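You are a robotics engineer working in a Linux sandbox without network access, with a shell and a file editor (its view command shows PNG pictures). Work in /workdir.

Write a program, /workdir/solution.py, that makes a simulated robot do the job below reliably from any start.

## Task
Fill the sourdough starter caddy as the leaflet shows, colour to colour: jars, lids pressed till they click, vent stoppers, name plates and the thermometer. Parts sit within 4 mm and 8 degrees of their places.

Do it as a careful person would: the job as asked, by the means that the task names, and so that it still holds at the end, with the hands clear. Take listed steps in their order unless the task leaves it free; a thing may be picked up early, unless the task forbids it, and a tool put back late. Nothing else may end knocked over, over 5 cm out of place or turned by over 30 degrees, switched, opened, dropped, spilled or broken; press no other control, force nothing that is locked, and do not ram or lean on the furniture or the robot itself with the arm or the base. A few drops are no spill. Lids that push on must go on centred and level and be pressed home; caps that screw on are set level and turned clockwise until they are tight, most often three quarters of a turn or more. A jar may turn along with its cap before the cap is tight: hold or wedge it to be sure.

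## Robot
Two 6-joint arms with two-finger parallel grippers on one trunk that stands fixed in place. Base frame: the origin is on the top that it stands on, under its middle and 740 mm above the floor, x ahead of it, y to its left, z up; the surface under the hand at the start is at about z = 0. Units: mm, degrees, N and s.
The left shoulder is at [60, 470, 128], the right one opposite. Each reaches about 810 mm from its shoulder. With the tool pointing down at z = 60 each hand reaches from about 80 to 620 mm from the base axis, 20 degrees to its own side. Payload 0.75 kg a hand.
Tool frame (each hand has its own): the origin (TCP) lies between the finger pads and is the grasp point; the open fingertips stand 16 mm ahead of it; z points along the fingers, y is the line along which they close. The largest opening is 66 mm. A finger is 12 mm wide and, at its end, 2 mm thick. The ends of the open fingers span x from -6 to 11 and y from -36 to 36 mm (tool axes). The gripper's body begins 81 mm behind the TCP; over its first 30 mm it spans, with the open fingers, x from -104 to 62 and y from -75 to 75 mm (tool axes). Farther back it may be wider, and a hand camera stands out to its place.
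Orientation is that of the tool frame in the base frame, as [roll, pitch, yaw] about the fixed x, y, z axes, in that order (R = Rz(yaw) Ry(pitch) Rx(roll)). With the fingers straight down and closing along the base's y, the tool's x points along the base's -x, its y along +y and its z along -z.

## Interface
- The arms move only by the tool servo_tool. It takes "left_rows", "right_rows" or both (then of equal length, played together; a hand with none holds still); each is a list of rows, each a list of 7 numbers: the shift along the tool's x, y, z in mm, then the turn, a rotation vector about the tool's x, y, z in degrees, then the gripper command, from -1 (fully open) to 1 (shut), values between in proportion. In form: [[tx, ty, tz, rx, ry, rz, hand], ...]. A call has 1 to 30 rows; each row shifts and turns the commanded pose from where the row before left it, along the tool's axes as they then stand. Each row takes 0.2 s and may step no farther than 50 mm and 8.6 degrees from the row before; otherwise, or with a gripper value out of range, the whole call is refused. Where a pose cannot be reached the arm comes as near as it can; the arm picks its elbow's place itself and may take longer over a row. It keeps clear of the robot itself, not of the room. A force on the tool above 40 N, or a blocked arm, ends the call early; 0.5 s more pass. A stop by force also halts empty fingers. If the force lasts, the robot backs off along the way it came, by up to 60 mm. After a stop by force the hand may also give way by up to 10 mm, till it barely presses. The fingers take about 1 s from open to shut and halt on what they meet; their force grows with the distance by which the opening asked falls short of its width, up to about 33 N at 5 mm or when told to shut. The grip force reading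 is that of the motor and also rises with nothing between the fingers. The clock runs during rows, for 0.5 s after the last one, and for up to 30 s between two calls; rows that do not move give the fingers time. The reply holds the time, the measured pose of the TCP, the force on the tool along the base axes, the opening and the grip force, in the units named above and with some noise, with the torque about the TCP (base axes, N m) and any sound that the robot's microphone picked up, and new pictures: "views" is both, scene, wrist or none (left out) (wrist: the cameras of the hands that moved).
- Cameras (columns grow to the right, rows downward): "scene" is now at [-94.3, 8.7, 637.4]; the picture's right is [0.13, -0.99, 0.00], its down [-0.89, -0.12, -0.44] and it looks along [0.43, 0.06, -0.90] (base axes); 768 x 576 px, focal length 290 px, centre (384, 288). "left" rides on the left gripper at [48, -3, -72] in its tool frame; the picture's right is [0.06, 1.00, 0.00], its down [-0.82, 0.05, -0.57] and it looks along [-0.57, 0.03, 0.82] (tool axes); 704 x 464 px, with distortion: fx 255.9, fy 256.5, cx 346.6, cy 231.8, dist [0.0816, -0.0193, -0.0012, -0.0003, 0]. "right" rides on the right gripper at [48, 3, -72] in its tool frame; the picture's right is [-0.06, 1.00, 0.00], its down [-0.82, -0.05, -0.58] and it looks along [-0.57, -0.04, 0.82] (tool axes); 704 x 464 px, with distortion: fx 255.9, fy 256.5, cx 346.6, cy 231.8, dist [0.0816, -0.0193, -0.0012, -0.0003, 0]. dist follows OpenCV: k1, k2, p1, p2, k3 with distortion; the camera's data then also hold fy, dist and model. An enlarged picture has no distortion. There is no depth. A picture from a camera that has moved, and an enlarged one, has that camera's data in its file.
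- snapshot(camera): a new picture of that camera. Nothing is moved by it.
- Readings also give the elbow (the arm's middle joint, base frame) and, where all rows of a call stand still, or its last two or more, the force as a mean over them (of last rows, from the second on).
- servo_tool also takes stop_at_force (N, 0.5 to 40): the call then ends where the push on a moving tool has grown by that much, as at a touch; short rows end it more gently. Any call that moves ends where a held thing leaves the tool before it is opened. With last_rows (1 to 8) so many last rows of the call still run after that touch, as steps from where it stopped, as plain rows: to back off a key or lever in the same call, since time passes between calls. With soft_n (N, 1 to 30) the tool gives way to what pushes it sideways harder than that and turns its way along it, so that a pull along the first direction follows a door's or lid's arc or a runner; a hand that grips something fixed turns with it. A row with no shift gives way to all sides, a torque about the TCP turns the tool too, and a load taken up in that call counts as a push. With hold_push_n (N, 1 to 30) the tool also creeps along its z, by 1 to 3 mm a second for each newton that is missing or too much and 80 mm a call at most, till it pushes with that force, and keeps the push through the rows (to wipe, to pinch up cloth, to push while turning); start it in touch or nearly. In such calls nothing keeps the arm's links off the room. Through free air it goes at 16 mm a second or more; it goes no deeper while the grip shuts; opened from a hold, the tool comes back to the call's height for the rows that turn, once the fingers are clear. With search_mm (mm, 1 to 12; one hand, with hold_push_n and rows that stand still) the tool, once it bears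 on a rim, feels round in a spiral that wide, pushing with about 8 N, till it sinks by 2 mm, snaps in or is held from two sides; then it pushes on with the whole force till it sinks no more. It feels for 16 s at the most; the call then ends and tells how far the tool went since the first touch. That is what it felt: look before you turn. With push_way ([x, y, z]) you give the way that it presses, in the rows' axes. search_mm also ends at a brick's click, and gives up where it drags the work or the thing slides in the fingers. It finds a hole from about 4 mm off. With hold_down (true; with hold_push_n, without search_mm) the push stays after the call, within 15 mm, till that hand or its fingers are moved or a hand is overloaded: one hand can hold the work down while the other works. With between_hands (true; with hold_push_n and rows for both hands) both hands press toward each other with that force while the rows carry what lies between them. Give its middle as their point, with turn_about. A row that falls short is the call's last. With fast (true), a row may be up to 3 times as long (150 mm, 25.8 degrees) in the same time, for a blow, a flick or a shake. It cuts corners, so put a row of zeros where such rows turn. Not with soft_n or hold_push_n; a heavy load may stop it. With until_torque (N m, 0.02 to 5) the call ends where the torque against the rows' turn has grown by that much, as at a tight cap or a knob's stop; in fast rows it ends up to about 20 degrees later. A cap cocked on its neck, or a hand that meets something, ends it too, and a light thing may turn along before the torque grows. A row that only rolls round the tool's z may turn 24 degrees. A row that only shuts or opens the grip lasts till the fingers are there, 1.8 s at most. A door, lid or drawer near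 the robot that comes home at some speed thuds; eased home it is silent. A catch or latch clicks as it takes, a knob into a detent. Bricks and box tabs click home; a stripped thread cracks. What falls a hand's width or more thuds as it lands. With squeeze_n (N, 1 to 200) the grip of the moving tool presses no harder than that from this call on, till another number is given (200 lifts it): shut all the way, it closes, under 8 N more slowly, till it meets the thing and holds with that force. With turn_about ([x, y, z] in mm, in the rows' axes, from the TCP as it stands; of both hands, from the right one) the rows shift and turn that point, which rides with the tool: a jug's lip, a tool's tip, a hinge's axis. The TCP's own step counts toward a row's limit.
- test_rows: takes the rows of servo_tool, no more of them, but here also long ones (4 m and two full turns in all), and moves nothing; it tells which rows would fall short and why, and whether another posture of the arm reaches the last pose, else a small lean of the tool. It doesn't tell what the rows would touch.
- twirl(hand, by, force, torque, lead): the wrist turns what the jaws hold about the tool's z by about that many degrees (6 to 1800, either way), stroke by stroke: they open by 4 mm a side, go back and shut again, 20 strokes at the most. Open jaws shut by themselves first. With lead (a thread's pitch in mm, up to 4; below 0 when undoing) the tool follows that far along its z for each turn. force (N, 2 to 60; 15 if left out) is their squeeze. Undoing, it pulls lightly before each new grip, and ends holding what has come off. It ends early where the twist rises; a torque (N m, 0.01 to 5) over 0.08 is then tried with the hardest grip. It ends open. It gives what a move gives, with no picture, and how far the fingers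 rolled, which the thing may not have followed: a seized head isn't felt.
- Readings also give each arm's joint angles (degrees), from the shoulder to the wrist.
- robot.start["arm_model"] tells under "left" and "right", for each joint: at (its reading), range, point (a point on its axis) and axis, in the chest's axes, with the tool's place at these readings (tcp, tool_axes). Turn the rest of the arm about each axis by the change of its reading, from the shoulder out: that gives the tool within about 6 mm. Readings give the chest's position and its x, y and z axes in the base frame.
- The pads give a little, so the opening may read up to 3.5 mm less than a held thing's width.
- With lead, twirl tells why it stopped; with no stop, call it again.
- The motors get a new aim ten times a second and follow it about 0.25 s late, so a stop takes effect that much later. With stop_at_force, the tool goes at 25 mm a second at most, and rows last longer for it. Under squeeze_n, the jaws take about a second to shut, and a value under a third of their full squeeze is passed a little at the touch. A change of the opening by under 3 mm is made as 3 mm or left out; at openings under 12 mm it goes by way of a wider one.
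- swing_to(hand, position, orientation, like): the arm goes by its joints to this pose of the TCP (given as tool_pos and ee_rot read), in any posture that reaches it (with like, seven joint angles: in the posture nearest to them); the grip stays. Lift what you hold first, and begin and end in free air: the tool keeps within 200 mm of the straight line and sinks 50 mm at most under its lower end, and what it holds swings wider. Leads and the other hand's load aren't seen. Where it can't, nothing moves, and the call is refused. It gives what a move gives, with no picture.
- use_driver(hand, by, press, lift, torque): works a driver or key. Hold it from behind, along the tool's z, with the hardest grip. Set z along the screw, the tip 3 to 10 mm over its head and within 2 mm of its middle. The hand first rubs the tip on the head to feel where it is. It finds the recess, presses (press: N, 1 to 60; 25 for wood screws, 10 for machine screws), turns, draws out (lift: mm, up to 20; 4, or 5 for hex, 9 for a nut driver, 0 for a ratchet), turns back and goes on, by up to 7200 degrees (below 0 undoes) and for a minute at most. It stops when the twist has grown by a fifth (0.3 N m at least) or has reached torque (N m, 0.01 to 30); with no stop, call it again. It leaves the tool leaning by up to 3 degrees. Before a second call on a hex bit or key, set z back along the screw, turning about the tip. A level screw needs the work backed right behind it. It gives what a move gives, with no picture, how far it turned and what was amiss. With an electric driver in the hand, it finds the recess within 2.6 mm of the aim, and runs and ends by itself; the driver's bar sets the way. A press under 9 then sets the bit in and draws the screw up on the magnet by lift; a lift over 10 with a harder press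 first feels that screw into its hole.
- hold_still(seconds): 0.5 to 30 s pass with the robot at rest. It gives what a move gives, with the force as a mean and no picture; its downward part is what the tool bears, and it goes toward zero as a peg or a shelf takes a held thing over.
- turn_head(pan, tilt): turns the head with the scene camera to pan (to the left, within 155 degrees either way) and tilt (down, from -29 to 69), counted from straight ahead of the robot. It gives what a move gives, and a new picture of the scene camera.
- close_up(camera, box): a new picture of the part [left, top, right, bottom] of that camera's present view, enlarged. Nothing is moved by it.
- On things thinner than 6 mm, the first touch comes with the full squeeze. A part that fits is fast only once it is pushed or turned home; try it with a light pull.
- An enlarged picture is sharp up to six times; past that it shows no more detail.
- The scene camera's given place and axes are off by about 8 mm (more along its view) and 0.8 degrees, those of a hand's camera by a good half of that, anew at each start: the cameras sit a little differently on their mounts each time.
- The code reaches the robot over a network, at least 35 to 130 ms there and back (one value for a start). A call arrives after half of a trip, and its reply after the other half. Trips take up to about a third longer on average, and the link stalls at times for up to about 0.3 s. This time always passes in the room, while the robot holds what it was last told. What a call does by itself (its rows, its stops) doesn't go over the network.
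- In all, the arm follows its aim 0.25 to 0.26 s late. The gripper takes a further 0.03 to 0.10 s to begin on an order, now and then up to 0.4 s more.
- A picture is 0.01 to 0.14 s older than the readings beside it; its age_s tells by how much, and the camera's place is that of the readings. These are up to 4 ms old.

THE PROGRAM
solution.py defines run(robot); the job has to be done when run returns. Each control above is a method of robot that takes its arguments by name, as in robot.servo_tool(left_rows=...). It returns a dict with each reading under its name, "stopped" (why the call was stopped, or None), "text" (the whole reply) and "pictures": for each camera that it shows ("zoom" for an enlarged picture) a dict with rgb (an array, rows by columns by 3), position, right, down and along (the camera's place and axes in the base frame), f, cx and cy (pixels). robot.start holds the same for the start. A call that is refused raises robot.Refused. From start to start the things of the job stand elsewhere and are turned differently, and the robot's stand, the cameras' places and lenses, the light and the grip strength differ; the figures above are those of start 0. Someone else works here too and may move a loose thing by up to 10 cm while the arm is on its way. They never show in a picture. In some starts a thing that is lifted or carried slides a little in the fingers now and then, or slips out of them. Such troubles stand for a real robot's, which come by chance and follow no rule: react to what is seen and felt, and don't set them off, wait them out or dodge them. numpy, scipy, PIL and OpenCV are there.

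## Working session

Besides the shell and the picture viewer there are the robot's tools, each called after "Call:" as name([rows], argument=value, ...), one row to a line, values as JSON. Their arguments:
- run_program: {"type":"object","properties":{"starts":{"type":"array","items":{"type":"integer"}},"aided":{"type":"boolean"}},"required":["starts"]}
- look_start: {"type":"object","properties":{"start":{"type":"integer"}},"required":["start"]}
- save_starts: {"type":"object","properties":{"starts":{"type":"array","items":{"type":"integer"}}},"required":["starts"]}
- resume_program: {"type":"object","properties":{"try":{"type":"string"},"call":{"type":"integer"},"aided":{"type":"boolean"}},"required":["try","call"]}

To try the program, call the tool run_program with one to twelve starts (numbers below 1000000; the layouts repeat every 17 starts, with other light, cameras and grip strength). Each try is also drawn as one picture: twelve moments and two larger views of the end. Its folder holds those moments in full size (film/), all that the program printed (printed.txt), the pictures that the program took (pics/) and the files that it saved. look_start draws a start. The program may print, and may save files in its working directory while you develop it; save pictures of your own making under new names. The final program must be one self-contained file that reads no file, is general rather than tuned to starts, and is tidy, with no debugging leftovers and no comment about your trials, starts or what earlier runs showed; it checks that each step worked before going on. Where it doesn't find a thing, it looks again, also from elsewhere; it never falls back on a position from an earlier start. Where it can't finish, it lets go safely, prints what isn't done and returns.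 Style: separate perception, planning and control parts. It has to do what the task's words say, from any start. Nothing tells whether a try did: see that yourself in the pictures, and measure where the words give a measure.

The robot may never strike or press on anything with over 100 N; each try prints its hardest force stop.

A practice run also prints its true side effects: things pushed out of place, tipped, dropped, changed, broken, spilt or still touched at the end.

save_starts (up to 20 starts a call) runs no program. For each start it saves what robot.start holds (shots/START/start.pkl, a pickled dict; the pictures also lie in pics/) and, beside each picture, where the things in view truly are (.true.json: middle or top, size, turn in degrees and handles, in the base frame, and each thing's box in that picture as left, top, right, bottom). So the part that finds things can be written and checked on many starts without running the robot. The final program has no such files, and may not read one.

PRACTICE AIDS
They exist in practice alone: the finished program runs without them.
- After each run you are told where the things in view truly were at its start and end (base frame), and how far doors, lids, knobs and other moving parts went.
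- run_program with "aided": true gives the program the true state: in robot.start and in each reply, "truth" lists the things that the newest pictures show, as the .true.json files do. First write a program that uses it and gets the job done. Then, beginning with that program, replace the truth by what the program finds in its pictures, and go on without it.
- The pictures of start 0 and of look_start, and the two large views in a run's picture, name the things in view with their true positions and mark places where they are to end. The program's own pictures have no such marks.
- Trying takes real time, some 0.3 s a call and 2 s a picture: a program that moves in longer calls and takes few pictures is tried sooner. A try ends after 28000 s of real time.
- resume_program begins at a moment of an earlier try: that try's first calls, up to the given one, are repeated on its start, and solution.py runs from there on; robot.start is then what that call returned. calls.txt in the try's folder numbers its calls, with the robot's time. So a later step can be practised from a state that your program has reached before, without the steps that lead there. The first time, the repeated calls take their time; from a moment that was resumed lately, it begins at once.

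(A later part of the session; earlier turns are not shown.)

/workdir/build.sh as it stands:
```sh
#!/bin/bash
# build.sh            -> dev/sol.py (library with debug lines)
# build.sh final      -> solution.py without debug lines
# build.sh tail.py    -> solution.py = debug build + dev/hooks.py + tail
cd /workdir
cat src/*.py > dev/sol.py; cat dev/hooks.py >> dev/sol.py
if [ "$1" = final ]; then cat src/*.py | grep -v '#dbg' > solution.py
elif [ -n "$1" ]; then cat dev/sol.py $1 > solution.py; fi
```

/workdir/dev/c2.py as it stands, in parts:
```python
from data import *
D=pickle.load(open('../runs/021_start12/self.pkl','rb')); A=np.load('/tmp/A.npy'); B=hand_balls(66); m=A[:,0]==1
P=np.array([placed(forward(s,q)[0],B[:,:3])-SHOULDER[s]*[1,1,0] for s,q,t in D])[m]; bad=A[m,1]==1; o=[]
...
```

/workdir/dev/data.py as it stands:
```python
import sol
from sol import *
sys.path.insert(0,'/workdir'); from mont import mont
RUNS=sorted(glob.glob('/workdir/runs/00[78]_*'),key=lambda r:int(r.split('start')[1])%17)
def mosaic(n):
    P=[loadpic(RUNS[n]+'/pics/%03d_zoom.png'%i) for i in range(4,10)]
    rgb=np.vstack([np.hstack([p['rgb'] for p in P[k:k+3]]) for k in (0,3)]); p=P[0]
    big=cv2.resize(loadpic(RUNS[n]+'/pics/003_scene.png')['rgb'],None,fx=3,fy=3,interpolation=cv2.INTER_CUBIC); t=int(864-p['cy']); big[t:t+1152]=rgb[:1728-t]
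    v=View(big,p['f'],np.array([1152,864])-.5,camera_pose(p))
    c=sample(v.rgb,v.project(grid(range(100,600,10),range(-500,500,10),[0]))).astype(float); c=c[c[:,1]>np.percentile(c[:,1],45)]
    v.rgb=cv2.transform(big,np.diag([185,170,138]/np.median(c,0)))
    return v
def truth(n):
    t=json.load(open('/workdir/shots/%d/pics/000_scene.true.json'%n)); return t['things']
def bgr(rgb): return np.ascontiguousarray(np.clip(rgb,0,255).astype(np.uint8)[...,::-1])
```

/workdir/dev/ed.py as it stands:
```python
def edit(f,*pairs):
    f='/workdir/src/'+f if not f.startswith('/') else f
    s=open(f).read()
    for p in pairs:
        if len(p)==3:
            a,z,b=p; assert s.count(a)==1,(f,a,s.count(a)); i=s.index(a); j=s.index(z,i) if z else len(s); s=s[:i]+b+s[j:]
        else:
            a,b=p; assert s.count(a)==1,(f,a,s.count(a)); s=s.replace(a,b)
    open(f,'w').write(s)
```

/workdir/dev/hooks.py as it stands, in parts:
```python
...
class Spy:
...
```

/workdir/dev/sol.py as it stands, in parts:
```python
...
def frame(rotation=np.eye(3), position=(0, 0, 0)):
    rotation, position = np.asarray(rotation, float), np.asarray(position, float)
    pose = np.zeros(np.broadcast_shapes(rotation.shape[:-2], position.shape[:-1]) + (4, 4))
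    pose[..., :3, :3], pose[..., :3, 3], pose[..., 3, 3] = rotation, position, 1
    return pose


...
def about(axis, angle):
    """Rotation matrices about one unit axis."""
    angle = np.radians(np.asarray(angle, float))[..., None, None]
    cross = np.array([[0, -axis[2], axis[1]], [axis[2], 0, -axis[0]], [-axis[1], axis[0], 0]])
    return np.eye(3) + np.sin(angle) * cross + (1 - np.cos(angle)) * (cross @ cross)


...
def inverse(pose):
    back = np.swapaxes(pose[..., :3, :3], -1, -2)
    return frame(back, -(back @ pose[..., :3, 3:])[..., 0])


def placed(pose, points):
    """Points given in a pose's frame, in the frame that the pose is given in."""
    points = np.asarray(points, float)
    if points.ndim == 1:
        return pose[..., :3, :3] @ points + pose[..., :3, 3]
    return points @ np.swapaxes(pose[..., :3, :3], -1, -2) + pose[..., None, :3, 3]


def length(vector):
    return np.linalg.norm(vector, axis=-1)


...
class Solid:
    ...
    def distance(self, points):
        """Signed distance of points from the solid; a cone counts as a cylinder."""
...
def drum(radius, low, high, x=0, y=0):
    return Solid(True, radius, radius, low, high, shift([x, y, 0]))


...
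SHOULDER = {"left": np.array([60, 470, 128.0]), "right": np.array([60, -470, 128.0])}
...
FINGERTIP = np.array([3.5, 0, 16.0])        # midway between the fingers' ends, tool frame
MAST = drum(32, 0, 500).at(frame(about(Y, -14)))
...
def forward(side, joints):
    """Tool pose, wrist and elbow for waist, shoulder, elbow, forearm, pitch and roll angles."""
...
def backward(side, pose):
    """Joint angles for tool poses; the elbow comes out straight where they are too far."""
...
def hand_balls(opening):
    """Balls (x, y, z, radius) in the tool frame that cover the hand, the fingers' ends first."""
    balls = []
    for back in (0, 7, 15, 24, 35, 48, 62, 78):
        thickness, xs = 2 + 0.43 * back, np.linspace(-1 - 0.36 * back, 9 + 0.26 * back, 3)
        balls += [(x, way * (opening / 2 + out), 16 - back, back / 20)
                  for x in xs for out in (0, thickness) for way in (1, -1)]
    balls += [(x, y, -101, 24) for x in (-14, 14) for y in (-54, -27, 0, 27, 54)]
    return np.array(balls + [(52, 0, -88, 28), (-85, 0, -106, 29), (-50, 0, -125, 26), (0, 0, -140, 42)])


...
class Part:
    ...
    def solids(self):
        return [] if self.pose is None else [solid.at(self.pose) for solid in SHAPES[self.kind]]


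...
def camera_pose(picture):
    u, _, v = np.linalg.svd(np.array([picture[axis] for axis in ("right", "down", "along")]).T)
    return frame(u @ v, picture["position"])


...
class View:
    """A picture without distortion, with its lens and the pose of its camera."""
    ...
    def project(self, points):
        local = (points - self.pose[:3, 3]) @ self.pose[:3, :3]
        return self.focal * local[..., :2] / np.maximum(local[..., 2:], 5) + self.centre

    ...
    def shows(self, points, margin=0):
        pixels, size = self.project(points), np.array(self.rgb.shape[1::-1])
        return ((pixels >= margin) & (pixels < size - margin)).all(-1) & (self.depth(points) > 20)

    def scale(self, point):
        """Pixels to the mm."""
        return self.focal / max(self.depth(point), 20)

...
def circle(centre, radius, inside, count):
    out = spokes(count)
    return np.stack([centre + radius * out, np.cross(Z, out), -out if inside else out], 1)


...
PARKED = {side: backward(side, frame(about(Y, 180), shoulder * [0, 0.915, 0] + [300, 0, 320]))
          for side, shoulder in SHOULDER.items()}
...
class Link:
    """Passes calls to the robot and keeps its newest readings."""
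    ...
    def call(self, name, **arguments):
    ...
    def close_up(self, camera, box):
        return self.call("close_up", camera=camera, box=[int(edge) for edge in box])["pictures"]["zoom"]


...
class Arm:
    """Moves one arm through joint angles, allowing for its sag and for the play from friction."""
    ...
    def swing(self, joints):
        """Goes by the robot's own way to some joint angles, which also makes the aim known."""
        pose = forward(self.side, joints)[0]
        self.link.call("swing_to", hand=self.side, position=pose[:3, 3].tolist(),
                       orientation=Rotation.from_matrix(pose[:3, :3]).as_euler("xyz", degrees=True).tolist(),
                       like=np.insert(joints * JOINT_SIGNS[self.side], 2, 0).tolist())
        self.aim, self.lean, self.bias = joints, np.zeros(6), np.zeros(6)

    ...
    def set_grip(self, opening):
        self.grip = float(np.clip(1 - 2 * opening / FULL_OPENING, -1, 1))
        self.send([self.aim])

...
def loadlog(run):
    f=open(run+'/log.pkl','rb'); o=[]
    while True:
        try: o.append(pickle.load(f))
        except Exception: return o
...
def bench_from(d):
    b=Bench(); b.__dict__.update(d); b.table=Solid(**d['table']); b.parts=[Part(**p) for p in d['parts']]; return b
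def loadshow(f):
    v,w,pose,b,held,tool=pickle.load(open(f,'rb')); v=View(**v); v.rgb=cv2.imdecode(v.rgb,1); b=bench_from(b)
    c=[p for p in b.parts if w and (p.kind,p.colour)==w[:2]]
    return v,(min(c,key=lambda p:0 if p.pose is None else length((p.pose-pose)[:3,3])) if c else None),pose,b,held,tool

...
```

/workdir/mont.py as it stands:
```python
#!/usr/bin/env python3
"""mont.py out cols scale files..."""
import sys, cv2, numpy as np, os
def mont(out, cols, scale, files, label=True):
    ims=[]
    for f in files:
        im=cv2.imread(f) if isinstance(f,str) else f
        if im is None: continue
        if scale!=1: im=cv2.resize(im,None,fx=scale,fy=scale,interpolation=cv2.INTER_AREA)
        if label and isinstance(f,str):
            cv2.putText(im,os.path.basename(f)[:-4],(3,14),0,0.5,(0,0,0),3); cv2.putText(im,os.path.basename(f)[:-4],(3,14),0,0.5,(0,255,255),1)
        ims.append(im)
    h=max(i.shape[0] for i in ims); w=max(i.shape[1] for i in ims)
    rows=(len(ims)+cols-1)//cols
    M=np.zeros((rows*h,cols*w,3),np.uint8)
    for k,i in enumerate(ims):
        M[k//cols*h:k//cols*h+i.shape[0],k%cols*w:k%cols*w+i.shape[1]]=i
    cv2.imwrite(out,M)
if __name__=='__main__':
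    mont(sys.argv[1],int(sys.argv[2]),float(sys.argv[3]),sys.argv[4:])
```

View /workdir/v/a.png

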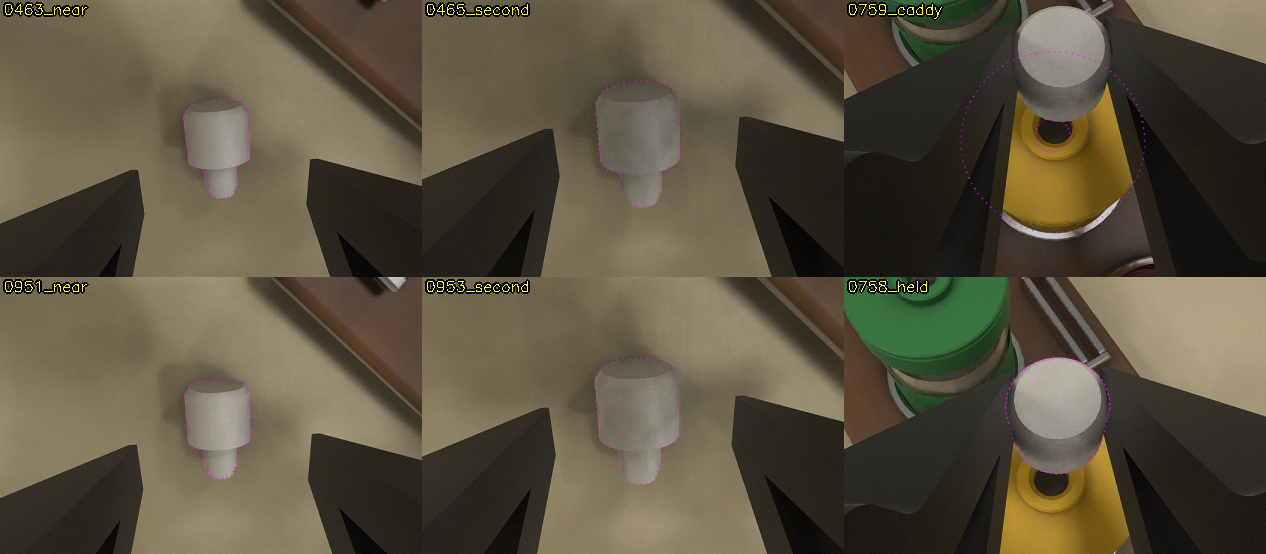

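```bash
cd /workdir/dev; cat > _t.py <<'E'
from sol import *
R='../runs/025_start820104'
L=loadlog(R)
for c,f in ((466,'0465_second'),(954,'0953_second'),(973,'0972_second'),(1011,'1010_second'),(1032,'1029_second'),(1053,'1052_second')):
    v,p,pose,b,held,tool=loadshow(R+'/o/'+f+'.pkl')
    r0=L[int(f[:4])-1][2]; r=L[c][2]
    def T(r): return frame(Rotation.from_euler('xyz',r['right_ee_rot'],degrees=True).as_matrix(),r['right_tool_pos'])
    t=tool@inverse(T(r0))@T(r)
    print(c,L[c][0],'tip',placed(t,FINGERTIP),'F',r['right_contact_force'],'Tq',r['right_torque'],'w',r['right_width'])
    F=np.array(r['right_contact_force'])@t[:3,:3]; M=np.array(r['right_torque'])@t[:3,:3]*1000
    print('   contact xy by torque',M[1]/-F[2],M[0]/F[2], 'F tool',F)
    for q in b.parts:
        if q.pose is not None and q.pose[2,3]>90 and length((q.pose-t)[:2,3])<150:
            balls=hand_balls(r['right_width']); g=np.min([s.distance(placed(t,balls[:,:3]))-balls[:,3] for s in q.solids()],0)
            print('   ',q,placed(inverse(t),q.pose[:3,3]),'gap %.1f'%g.min(),balls[g.argmin()])
E
python3 _t.py; ls /workdir/dev | tr '\n' ' '
```

```text
466 servo_tool tip [435.1 -84.2  16.4] F [10.0, 11.3, 4.9] Tq [-0.01, 0.48, -0.08] w 34.6
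   contact xy by torque 65.53607640941708 63.29589000157359 F tool [-14.9   1.   -5.3]
    blue lid [ 24.3  97.2 -66.4] gap 10.6 [  14.   54. -101.   24.]
954 servo_tool tip [435.  -83.5  16.8] F [11.9, 12.0, 4.0] Tq [0.01, 0.5, -0.03] w 34.6
   contact xy by torque 82.28906748748038 84.50398244649828 F tool [-16.8   0.2  -4.2]
    blue lid [ 24.5  96.2 -66.6] gap 10.1 [  14.   54. -101.   24.]
973 servo_tool tip [435.6 -83.1  15.5] F [9.3, 6.5, 15.9] Tq [0.62, 1.02, 0.18] w 34.6
   contact xy by torque 18.26533133858246 69.82129889660796 F tool [-10.4  -1.7 -16.4]
    blue lid [ 28.4  96.7 -66.5] gap 10.6 [  14.   54. -101.   24.]
1011 servo_tool tip [435.9 -83.1  16.7] F [12.3, 11.7, 2.9] Tq [-0.07, 0.46, -0.1] w 34.6
   contact xy by torque 114.20693374269116 85.12166188922792 F tool [-16.9  -0.5  -3.3]
    blue lid [ 25.1  96.5 -66.8] gap 10.2 [  14.   54. -101.   24.]
1032 servo_tool tip [435.3 -82.6  14.8] F [10.0, 9.7, 4.8] Tq [0.1, 0.37, 0.08] w 34.6
   contact xy by torque 36.52380255993724 62.064072234458685 F tool [-13.7  -0.1  -5.3]
    blue lid [ 26.7  97.4 -66.2] gap 10.8 [  14.   54. -101.   24.]
1053 servo_tool tip [432.9 -85.7   6.6] F [4.9, 1.6, 5.7] Tq [-0.23, 0.06, 0.03] w 34.0
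   contact xy by torque 32.24625742897845 -18.432216251005503 F tool [-4.2 -0.8 -6.4]
    blue lid [ 23.2 117.4 -47.6] gap 33.1 [  14.   54. -101.   24.]
__pycache__ _e.py _t.py a1.py a2.py a3.py a4.py a5.py a6.py benches.pkl c1.py c2.py cams0.pkl cams1.pkl data.py dims.py e1.py ed.py end.py f1.py fitcaddy0.py g1.py h1.py hooks.py j1.py j2.py j3.py j4.py j5.py jd.py l1.py l2.py l3.py l4.py l5.py l6.py lg.sh n2.py n3.py none.py o.txt p1.py p2.py p3.py plot.py poses.pkl s1.py s2.py sl.py sol.py stiff.pkl t1.py t2.py t20.py t3.py t4.py tlib.py tr.py v1.py x_self.py xfit.py xlib.py xvis.py 
```

```bash
cd /workdir/dev; cat > x_hand.py <<'E'

def run(robot):
    robot = Spy(robot); link = Link(robot); arm = Arm(link, 'right'); left = Arm(link, 'left'); left.swing(PARKED['left'])
    pic = link.call('turn_head', pan=0, tilt=40)['pictures']['scene']; cam = camera_pose(pic)
    sight = cam[:3, 2]; centre = cam[:3, 3] + 430 * sight
    k = 0
    for roll in (0, 90, 180):
        z = Y; x = sight; R = np.c_[x, np.cross(z, x), z] @ about(Z, -roll)
        tool = frame(R, centre + 70 * z)
        q = backward('right', tool); print(q.round())
        try: arm.swing(q)
        except Trouble as e: print(e); continue
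        for op in (66, 34, 0):
            arm.set_grip(op)
            p = link.close_up('scene', [384 - 112, 288 - 84, 384 + 112, 288 + 84])
            pickle.dump((p, arm.tool, arm.opening), open('h%d.pkl' % k, 'wb')); k += 1
E
cd ..; ./build.sh dev/x_hand.py
```

```text
(no output)
```

Call:
run_program(starts=[0], aided=true)

```text
start 0: the program ran to its end; ended at 25 s after 25 calls; force stops 0; side effects: none; picture: runs/026_start0/film.png
truly, at the start (base frame, mm): starter caddy middle [263.0, 107.0, 32.0], turned 171.0 degrees; rye starter jar middle [600.0, 504.0, 26.0], turned 94.0 degrees; vent stopper middle [294.0, -71.0, 23.0], turned -34.0 degrees; rye name plate middle [268.0, 423.0, 28.0], turned -87.0 degrees; wheat starter jar middle [391.0, 358.0, 49.0], turned 179.0 degrees; vent stopper middle [510.0, -187.0, 23.0], turned 43.0 degrees; wheat name plate middle [317.0, 526.0, 28.0], turned -87.0 degrees; spelt starter jar middle [59.0, 311.0, 39.0], turned 176.0 degrees; vent stopper middle [456.0, -206.0, 23.0], turned -24.0 degrees; spelt name plate middle [262.0, 523.0, 28.0], turned -87.0 degrees; barley starter jar middle [342.0, 283.0, 39.0], turned -76.0 degrees; vent stopper middle [319.0, -251.0, 23.0], turned -108.0 degrees; barley name plate middle [323.0, 427.0, 28.0], turned -87.0 degrees; dial thermometer middle [476.0, -26.0, 10.0], turned 94.0 degrees; red jar lid middle [388.0, -387.0, 9.0], turned 0.0 degrees; yellow jar lid middle [103.0, -68.0, 9.0], turned 124.0 degrees
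truly, at the end (base frame, mm): starter caddy middle [263.0, 107.0, 32.0], turned 171.0 degrees; rye starter jar middle [600.0, 504.0, 26.0], turned 94.0 degrees; vent stopper middle [294.0, -71.0, 23.0], turned -34.0 degrees; rye name plate middle [268.0, 423.0, 28.0], turned -87.0 degrees; wheat starter jar middle [391.0, 358.0, 49.0], turned 179.0 degrees; vent stopper middle [510.0, -187.0, 23.0], turned 43.0 degrees; wheat name plate middle [317.0, 526.0, 28.0], turned -87.0 degrees; spelt starter jar middle [59.0, 311.0, 39.0], turned 176.0 degrees; vent stopper middle [456.0, -206.0, 23.0], turned -24.0 degrees; spelt name plate middle [262.0, 523.0, 28.0], turned -87.0 degrees; barley starter jar middle [342.0, 283.0, 39.0], turned -76.0 degrees; vent stopper middle [319.0, -251.0, 23.0], turned -108.0 degrees; barley name plate middle [323.0, 427.0, 28.0], turned -87.0 degrees; dial thermometer middle [476.0, -26.0, 10.0], turned 94.0 degrees; red jar lid middle [388.0, -387.0, 9.0], turned 0.0 degrees; yellow jar lid middle [103.0, -68.0, 9.0], turned 124.0 degrees
[  59.    7.   87.   98.   31. -149.]
[ 59.   7.  87.  98.  31. 121.]
[59.  7. 87. 98. 31. 31.]
```

```bash
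cd /workdir/dev; cat > _t.py <<'E'
from sol import *
fs=[]
for k in (0,1,2,3,4,7):
    p,tool,op=pickle.load(open('../runs/026_start0/h%d.pkl'%k,'rb'))
    v=View(p['rgb'],p['f'],np.array([p['cx'],p['cy']])-.5,camera_pose(p))
    im=np.ascontiguousarray((255*(p['rgb'][...,::-1]/255.)**.55).astype(np.uint8))
    for b in hand_balls(op):
        w=placed(tool,b[:3]); u=v.project(w); cv2.circle(im,tuple(int(x) for x in u),max(1,int(b[3]*v.scale(w))),(255,0,255),1)
    cv2.imwrite('/tmp/h%d.png'%k,im); fs.append('/tmp/h%d.png'%k); print(op,v.scale(tool[:3,3]))
import subprocess; subprocess.run(['python3','../mont.py','../v/a.png','3','0.8']+fs)
E
python3 _t.py
```

```text
66.0 2.2033483247679153
34.0 2.2026580444922175
0.0 2.207837879889403
66.0 2.2121162783699524
34.0 2.2122215062343855
34.0 2.2187722834178283
```

View /workdir/v/a.png

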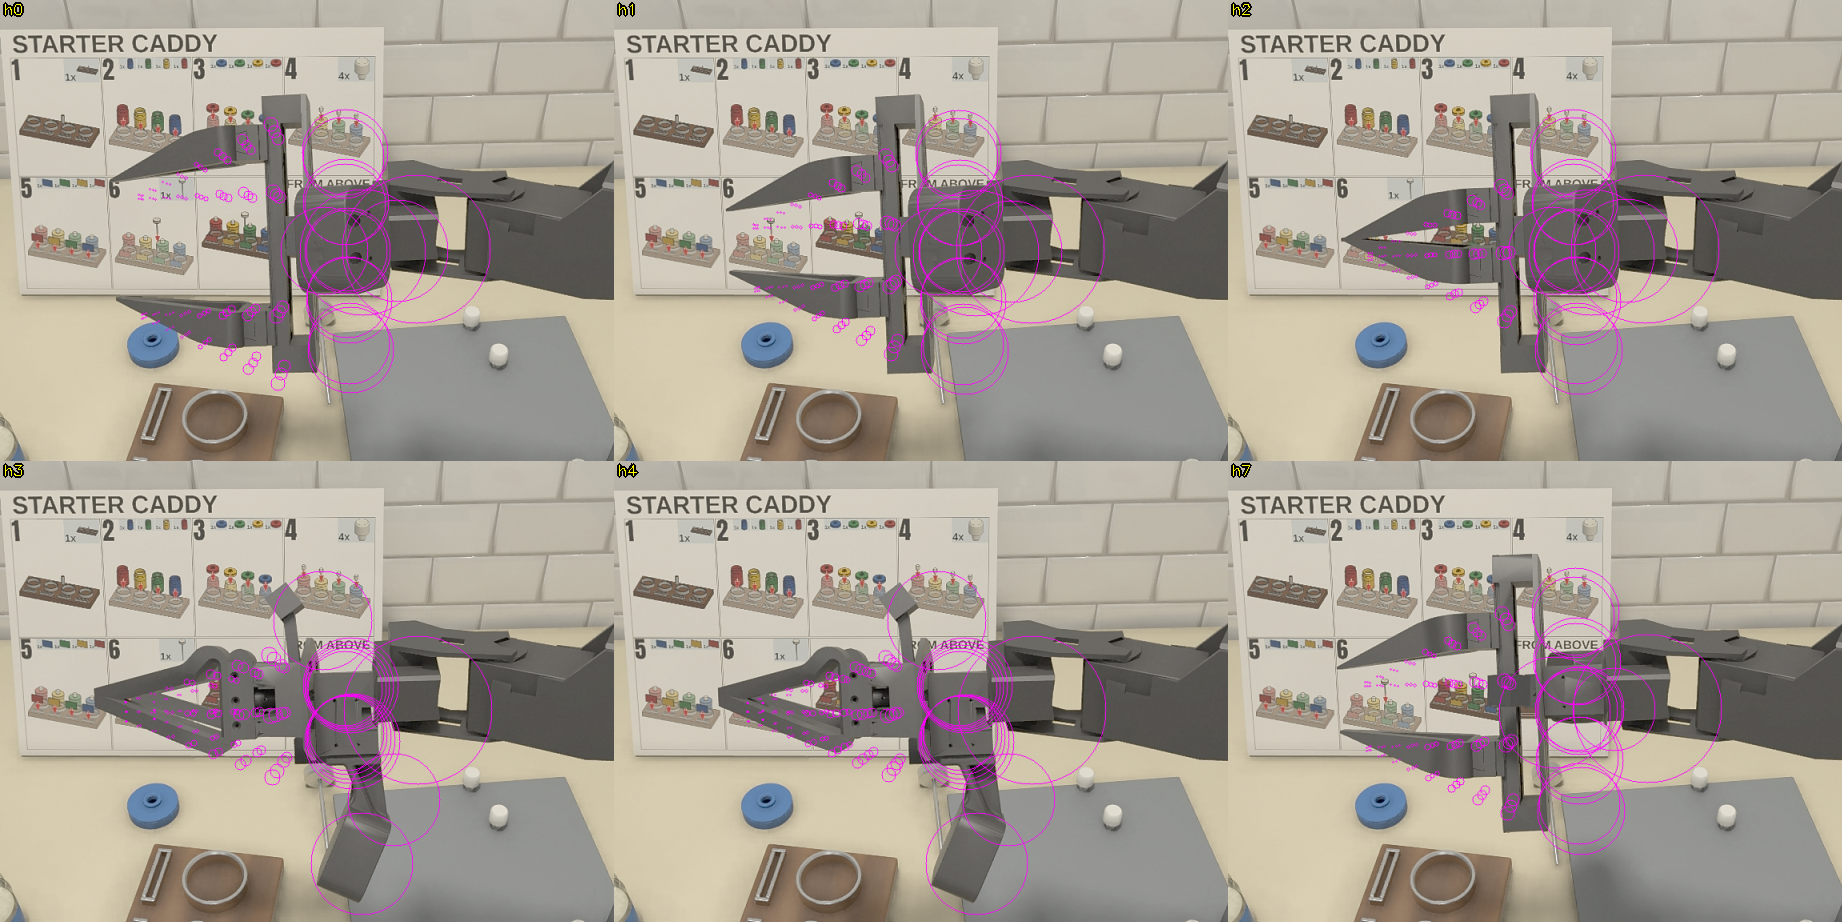

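```bash
cd /workdir; ls runs/025_start810110/film; python3 mont.py v/a.png 3 0.55 runs/025_start810110/film/00_0s.png runs/025_start800100/film/00_0s.png runs/025_start820104/film/00_0s.png runs/025_start820111/film/00_0s.png runs/026_start0/film/00_0s.png runs/025_start800101/film/00_0s.png; cd dev; cat > _t.py <<'E'
from sol import *
B=pickle.load(open('benches.pkl','rb'))
for k,b in (B.items() if isinstance(B,dict) else enumerate(B)):
    b=bench_from(b) if isinstance(b,dict) else b
    t=b.table; c=t.pose[:3,3]; P=[(p,p.pose[:3,3]) for p in b.parts if p.pose is not None]
    f=min(P,key=lambda q:c[0]+t.a-q[1][0]); l=max(P,key=lambda q:q[1][1]); r=min(P,key=lambda q:q[1][1])
    far=max(P,key=lambda q:min(length((q[1]-s)[:2]) for s in SHOULDER.values()))
    print(k,'x %.0f..%.0f y %.0f..%.0f'%(c[0]-t.a,c[0]+t.a,c[1]-t.b,c[1]+t.b),'| far',f[0].kind,'%.0f'%(c[0]+t.a-f[1][0]),'left',l[0].kind,'%.0f'%(c[1]+t.b-l[1][1]),'right',r[0].kind,'%.0f'%(r[1][1]-c[1]+t.b),'reach',far[0].kind,'%.0f'%min(length((far[1]-s)[:2]) for s in SHOULDER.values()),'T',b.parts[-1].pose[:2,3])
E
python3 _t.py; cat p1.py
```

```text
00_0s.png
01_69s.png
02_117s.png
03_231s.png
04_346s.png
05_497s.png
06_675s.png
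07_796s.png
08_960s.png
09_1237s.png
10_1396s.png
11_1521s.png
0 x -80..816 y -516..780 | far jar 204 left plate 249 right lid 130 reach thermometer 612 T [480.2 -25.3]
1 x -76..820 y -616..684 | far lid 213 left jar 152 right lid 103 reach lid 612 T [ 366.9 -253.2]
2 x -88..808 y -612..692 | far lid 176 left jar 198 right thermometer 148 reach lid 589 T [ 190.3 -463.5]
3 x -84..808 y -528..772 | far jar 251 left jar 127 right lid 200 reach stopper 647 T [226.9 -18.2]
4 x -80..816 y -716..584 | far lid 243 left plate 226 right thermometer 124 reach lid 552 T [ 308.7 -592.4]
5 x -80..816 y -524..784 | far jar 175 left jar 195 right stopper 156 reach stopper 680 T [ 257.4 -124.3]
6 x -84..808 y -716..584 | far jar 118 left jar 202 right stopper 144 reach jar 698 T [ 333.3 -378.8]
7 x -80..816 y -768..532 | far lid 301 left jar 235 right stopper 144 reach jar 588 T [ 229.1 -246.3]
8 x -128..768 y -672..624 | far jar 268 left jar 132 right stopper 141 reach lid 614 T [ 472.3 -342.7]
9 x -128..768 y -556..748 | far stopper 271 left jar 115 right lid 134 reach lid 507 T [ 261.1 -400.3]
10 x -68..832 y -772..524 | far lid 289 left jar 89 right stopper 148 reach jar 610 T [ 158.  -315.7]
11 x -88..804 y -504..800 | far lid 290 left jar 115 right lid 193 reach stopper 591 T [ 428.1 -288.7]
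12 x -84..812 y -520..776 | far jar 248 left jar 89 right lid 121 reach lid 567 T [147.2 -87.1]
13 x -80..820 y -772..528 | far lid 260 left jar 137 right lid 113 reach jar 617 T [ 314.2 -324.5]
14 x -84..812 y -620..680 | far lid 162 left jar 179 right stopper 129 reach jar 629 T [ 374.1 -356.5]
15 x -136..764 y -676..624 | far jar 262 left jar 171 right lid 119 reach stopper 541 T [ 279.6 -303. ]
16 x -88..804 y -632..668 | far stopper 261 left jar 99 right lid 134 reach lid 607 T [ 216.3 -337.1]
from data import *
B=pickle.load(open('benches.pkl','rb')); M={s:ArmModel(s,np.eye(4)) for s in SHOULDER}
out=[]; sol.dbg=lambda *a: out.append(a)
only=os.environ.get('K')
for n in map(int,sys.argv[1:]) if sys.argv[1:] else range(17):
    b=B[n]; o=[]; t0=time.time(); fails=0; top=[]
    for kind in STEPS:
        for i,p in enumerate([p for p in b.parts if p.kind==kind]):
            if not only or only==kind:
                pl=Planner(b,M,p); m=pl.next_move(b.seat(kind,i)); a=[x for x in out if x[0]=='plan'][-1]
                if a[2]>10 or only: o.append('%s%d %.0f:%s'%(kind[0],i,a[2],'>'.join('%s%d'%x[2:] for x in a[3])))
                if m:
                    held=inverse(m.take)@p.pose; w=Planner(b,{m.side:M[m.side]},p).way_to_put(held,m.target); H=HANDLING[kind].hover
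                    q=[M[m.side].joints(lifted(T,H)) for T in (m.take,w[1])]
                    if only: o.append(str(q[1].round()))
                    r=[pl.route(m.side,PARKED[m.side],q[0],66),pl.route(m.side,*q,HANDLING[kind].width,placed(held,surface(kind)))]
                    if any(x is None for x in r): o.append('NOROUTE %s%d %s'%(kind[0],i,[x is None for x in r]))
            p.pose=b.seat(kind,i)
    print(n,'%.0fs'%(time.time()-t0),' | '.join(o))
```

View /workdir/v/a.png

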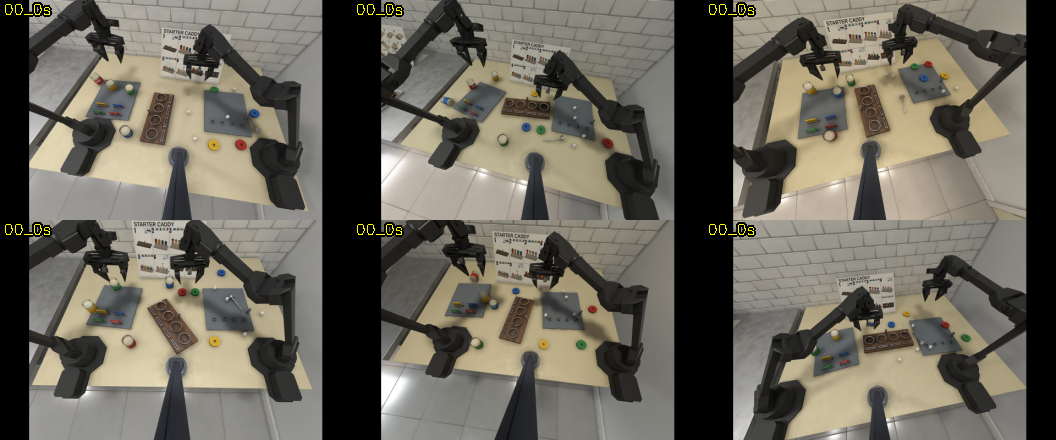

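```bash
cd /workdir/dev; ls ../shots | tr '\n' ' '; cat > _t.py <<'E'
from sol import *
B=pickle.load(open('benches.pkl','rb'))
fs=[]
for n in (16,11,13,9):
    s=pickle.load(open('../shots/%d/start.pkl'%n,'rb')); p=s['pictures']['scene']; t=B[n].table; c=t.pose[:3,3]
    v=View(p['rgb'],p['f'],np.array([p['cx'],p['cy']])-.5,camera_pose(p)); im=p['rgb'][...,::-1].copy()
    for d,col in ((0,(0,0,255)),(100,(0,255,0)),(200,(255,0,0)),(400,(255,0,255))):
        for z in (-740,):
            P=np.linspace([-300,c[1]-t.b-d,z],[c[0]+t.a,c[1]-t.b-d,z],60)
            P=np.r_[P,np.linspace([c[0]+t.a+10,c[1]-t.b-d,-740],[c[0]+t.a+10,c[1]-t.b-d,500],80)]
            for u in v.project(P[v.shows(P)]): cv2.circle(im,tuple(int(x) for x in u),1,col,-1)
    cv2.imwrite('/tmp/w%d.png'%n,im); fs.append('/tmp/w%d.png'%n)
import subprocess; subprocess.run(['python3','../mont.py','../v/a.png','2','0.85']+fs)
E
python3 _t.py
```

```text
0 1 10 11 12 13 14 15 16 17 18 19 2 3 4 5 6 7 8 9 
```

View /workdir/v/a.png

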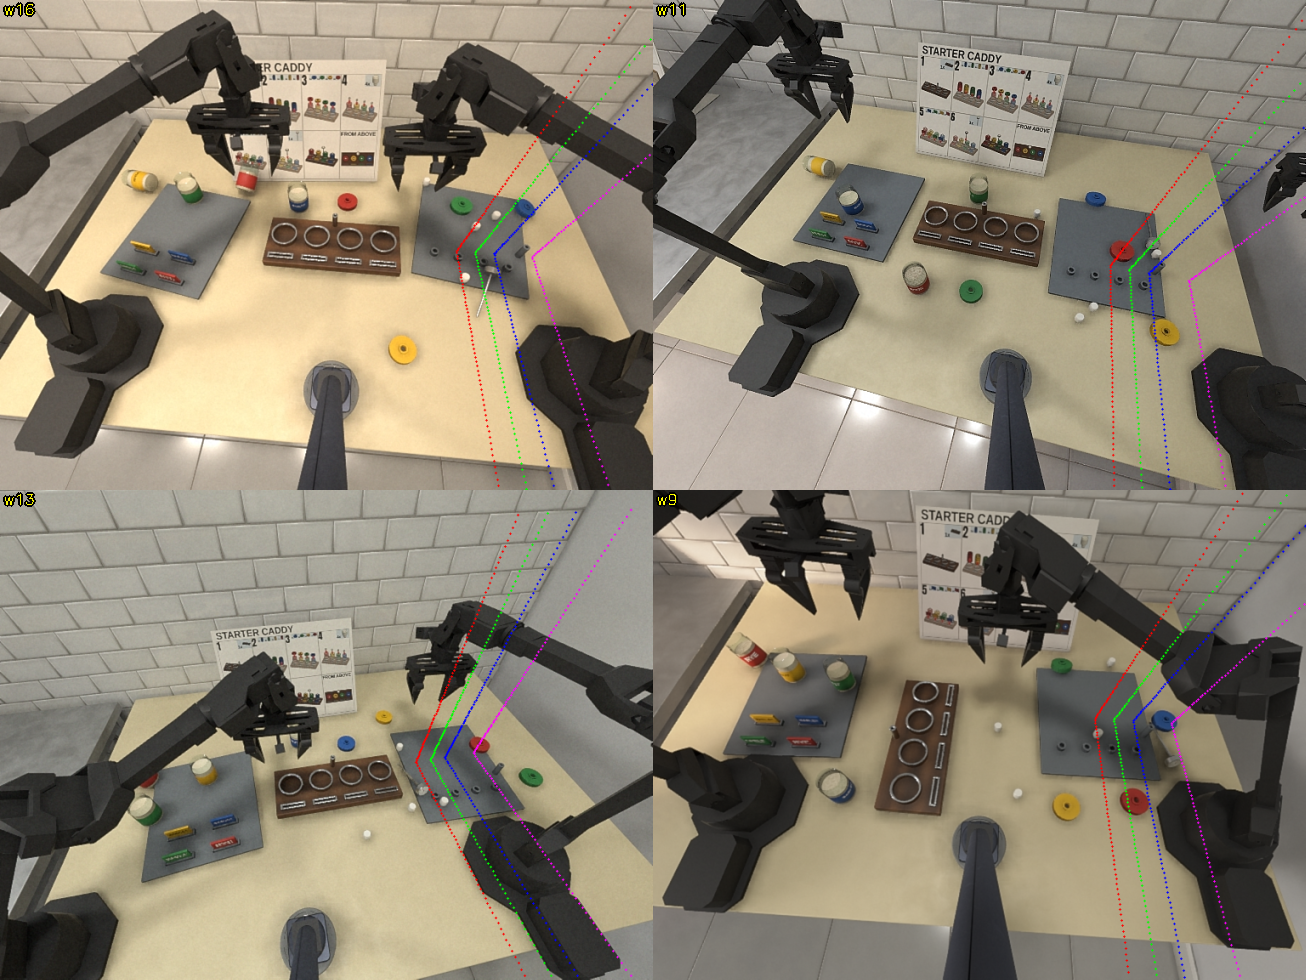

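```bash
cd /workdir/dev; cat x_self.py; cat > _t.py <<'E'
from sol import *
import re,collections
D=pickle.load(open('../runs/021_start12/self.pkl','rb'))
print(len(D)); print(collections.Counter(re.sub(r'[-\d.]+','N',t)[:260] for _,_,t in D).most_common(8))
E
python3 _t.py
```

```text
def run(robot):
    link=Link(robot); rng=np.random.default_rng(0); out=[]
    for side in SHOULDER:
        arm=Arm(link,side); arm.swing(PARKED[side])
    for side in SHOULDER:
        A=forward(side,PARKED[side])[0]; n=0
        while n<450:
            if n%3: h=rng.uniform(-100,40)*np.sign(SHOULDER[side][1]); p=SHOULDER[side]*[1,1,0]+about(Z,h)@[rng.uniform(115,230),0,rng.uniform(15,110)]
            else: p=np.array([rng.uniform(20,150),rng.uniform(-130,130),rng.uniform(15,150)]); h=heading(p-SHOULDER[side])
            T=frame(about(Z,h+rng.uniform(-160,160))@about(Y,180+rng.uniform(-40,40)),p); q=backward(side,T)
            if (q<LOWEST_JOINTS).any() or (q>HIGHEST_JOINTS).any(): continue
            P=forward(side,np.linspace(PARKED[side],q,5))[0]; S=inverse(P[:-1])@P[1:]
            rows=np.c_[S[:,:3,3],turn_vector(S[:,:3,:3]),-np.ones(4)].tolist()
            try: r=robot.test_rows(**{side+'_rows':rows})
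            except robot.Refused as e: print(e); break
            out.append((side,q,r['text'])); n+=1
    pickle.dump(out,open('self.pkl','wb'))
900
[('every row is in reach', 614), ("left hand would fall short: row N (row N: the arm would meet the robot's body; short by N mm and N degrees; no clear posture reaches the last pose from here)", 78), ("right hand would fall short: row N (row N: the arm would meet the robot's body; short by N mm and N degrees; no clear posture reaches the last pose from here)", 74), ("right hand would fall short: row N (row N: the arm would meet the robot's body; short by N mm and N degrees; no clear posture reaches the last pose from here; it does with the tool turned by [N, N, N] degrees about the base axes)", 72), ("left hand would fall short: row N (row N: the arm would meet the robot's body; short by N mm and N degrees; no clear posture reaches the last pose from here; it does with the tool turned by [N, N, N] degrees about the base axes)", 60), ("right hand would fall short: row N (row N: the arm would meet the robot's body; short by N mm and N degrees; another posture of the arm reaches the last pose)", 2)]
```

```bash
cd /workdir/dev; cat > _e.py <<'E'
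from ed import edit
edit('12_robot.py',
("""    balls += [(x, y, -101, 24) for x in (-14, 14) for y in (-54, -27, 0, 27, 54)]
""","""    balls += [(x, y, -76, 5) for x in (-14, 14) for y in (-71, -52, -33, 33, 52, 71)]
    balls += [(0, y, -89, 22) for y in (-58, -30, 30, 58)] + [(x, 0, -105, 24) for x in (-14, 14)]
"""))
E
python3 _e.py; cd ..; ./build.sh; cd dev; cat > _t.py <<'E'
from sol import *
D=pickle.load(open('../runs/021_start12/self.pkl','rb'))
balls=hand_balls(66)
P=np.array([placed(forward(s,q)[0],balls[:,:3]) for s,q,t in D]); bad=np.array(['short' in t for s,q,t in D])
sh=np.array([SHOULDER[s]*[1,1,0] for s,q,t in D]); near=length(np.array([forward(s,q)[0][:3,3] for s,q,t in D])-sh)<270
Q=(P-sh[:,None])[near]; b=bad[near]; print(near.sum(),b.sum())
def gap(v,Q): return np.min([(drum(r,0,h).distance(Q)-balls[:,3]).min(1) for r,h in v],0)
res=[]
for r1 in range(70,135,5):
  for h1 in range(20,130,10):
    g1=gap([(r1,h1)],Q)
    for r2 in range(50,r1,10):
      for h2 in (130,160,200):
        g=np.minimum(g1,gap([(r2,h2)],Q))
        for m in (0,10,20): res.append((2*((g>m)&b).sum()+((g<m)&~b).sum(),((g>m)&b).sum(),r1,h1,r2,h2,m))
for r in sorted(res)[:12]: print(np.array(r))
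g=gap([(115,92),(120,22),(50,160)],Q); print('now: missed',((g>0)&b).sum(),'false',((g<0)&~b).sum(), np.sort(g[b])[-8:], np.sort(g[~b])[:12])
Q=P[~near]; b=bad[~near]
fa=np.array([MAST.distance(np.linspace(*forward(s,q)[1:],8)).min() for s,q,t in D])[~near]
g=(MAST.distance(Q)-balls[:,3]).min(1); i=(MAST.distance(Q)-balls[:,3]).argmin(1)
print((~near).sum(),b.sum())
for k in np.argsort(-g*b*(fa>60))[:10]: print('bad',g[k].round(),Q[k,i[k]],balls[i[k]])
for k in np.argsort(g+1000*b)[:10]: print('ok',g[k].round(),Q[k,i[k]],balls[i[k]])
E
python3 _t.py
```

```text
600 211
[ 47   6 110  90  50 130   0]
[ 49   5 110  90  50 160   0]
[ 50   5 110  90  50 200   0]
[ 51   6 110  90  60 130   0]
[ 54   9 100  80  50 130  10]
[ 54   9 115  80  50 160   0]
[ 54  12 115  80  50 130   0]
[ 55   0 105  80  50 130  10]
[ 55  10 115  80  60 130   0]
[ 55  18 110  80  50 160   0]
[ 56   9 115  80  50 200   0]
[ 57   1 115  90  50 130   0]
now: missed 0 false 71 [-5.  -5.  -4.9 -4.4 -2.8 -2.7 -2.4 -2.4] [-24.4 -20.  -19.7 -16.8 -16.8 -13.8 -10.6 -10.5 -10.4 -10.3 -10.1  -9.2]
300 75
bad 23.0 [39.1  0.1 86.9] [-29.1  68.5 -62.    3.9]
bad 22.0 [33.3 22.7 78. ] [-13.6 -50.  -19.    1.8]
bad 10.0 [ 21.1  -5.2 104.5] [-29.1  68.5 -62.    3.9]
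bad 6.0 [ 32.1 -33.9 110.2] [ -85.    0. -106.   29.]
bad 4.0 [ 7.1 25.3 97.4] [-29.1 -68.5 -62.    3.9]
bad 3.0 [ 16.2 -10.6  90. ] [-29.1  68.5 -62.    3.9]
bad 2.0 [ 26.5  18.5 142.9] [ -85.    0. -106.   29.]
bad 2.0 [  2.6  11.6 137.2] [ 29.3  68.5 -62.    3.9]
bad 1.0 [ 17.1   7.4 184.2] [ -85.    0. -106.   29.]
bad 81.0 [ 63.8 -35.2 202.8] [ 29.3  68.5 -62.    3.9]
ok -20.0 [-10.7 -23.5 175.5] [ 52.   0. -88.  28.]
ok -17.0 [-31.   41.3 168.9] [ 52.   0. -88.  28.]
ok -8.0 [ 21.9   6.6 124.4] [ 52.   0. -88.  28.]
ok -6.0 [  2.7  31.1 172.4] [ 52.   0. -88.  28.]
ok -5.0 [-16.3   3.  194.3] [ 29.3 -68.5 -62.    3.9]
ok -4.0 [-21.9 -17.8 195.1] [-29.1 -68.5 -62.    3.9]
ok -2.0 [  4.9 -28.7 187.8] [ 52.   0. -88.  28.]
ok 2.0 [  1.2 -12.6 143. ] [ 29.3  68.5 -62.    3.9]
ok 2.0 [ 22.3  35.6 127.3] [ -85.    0. -106.   29.]
ok 2.0 [ 38.8 -12.1  97.4] [ 52.   0. -88.  28.]
```

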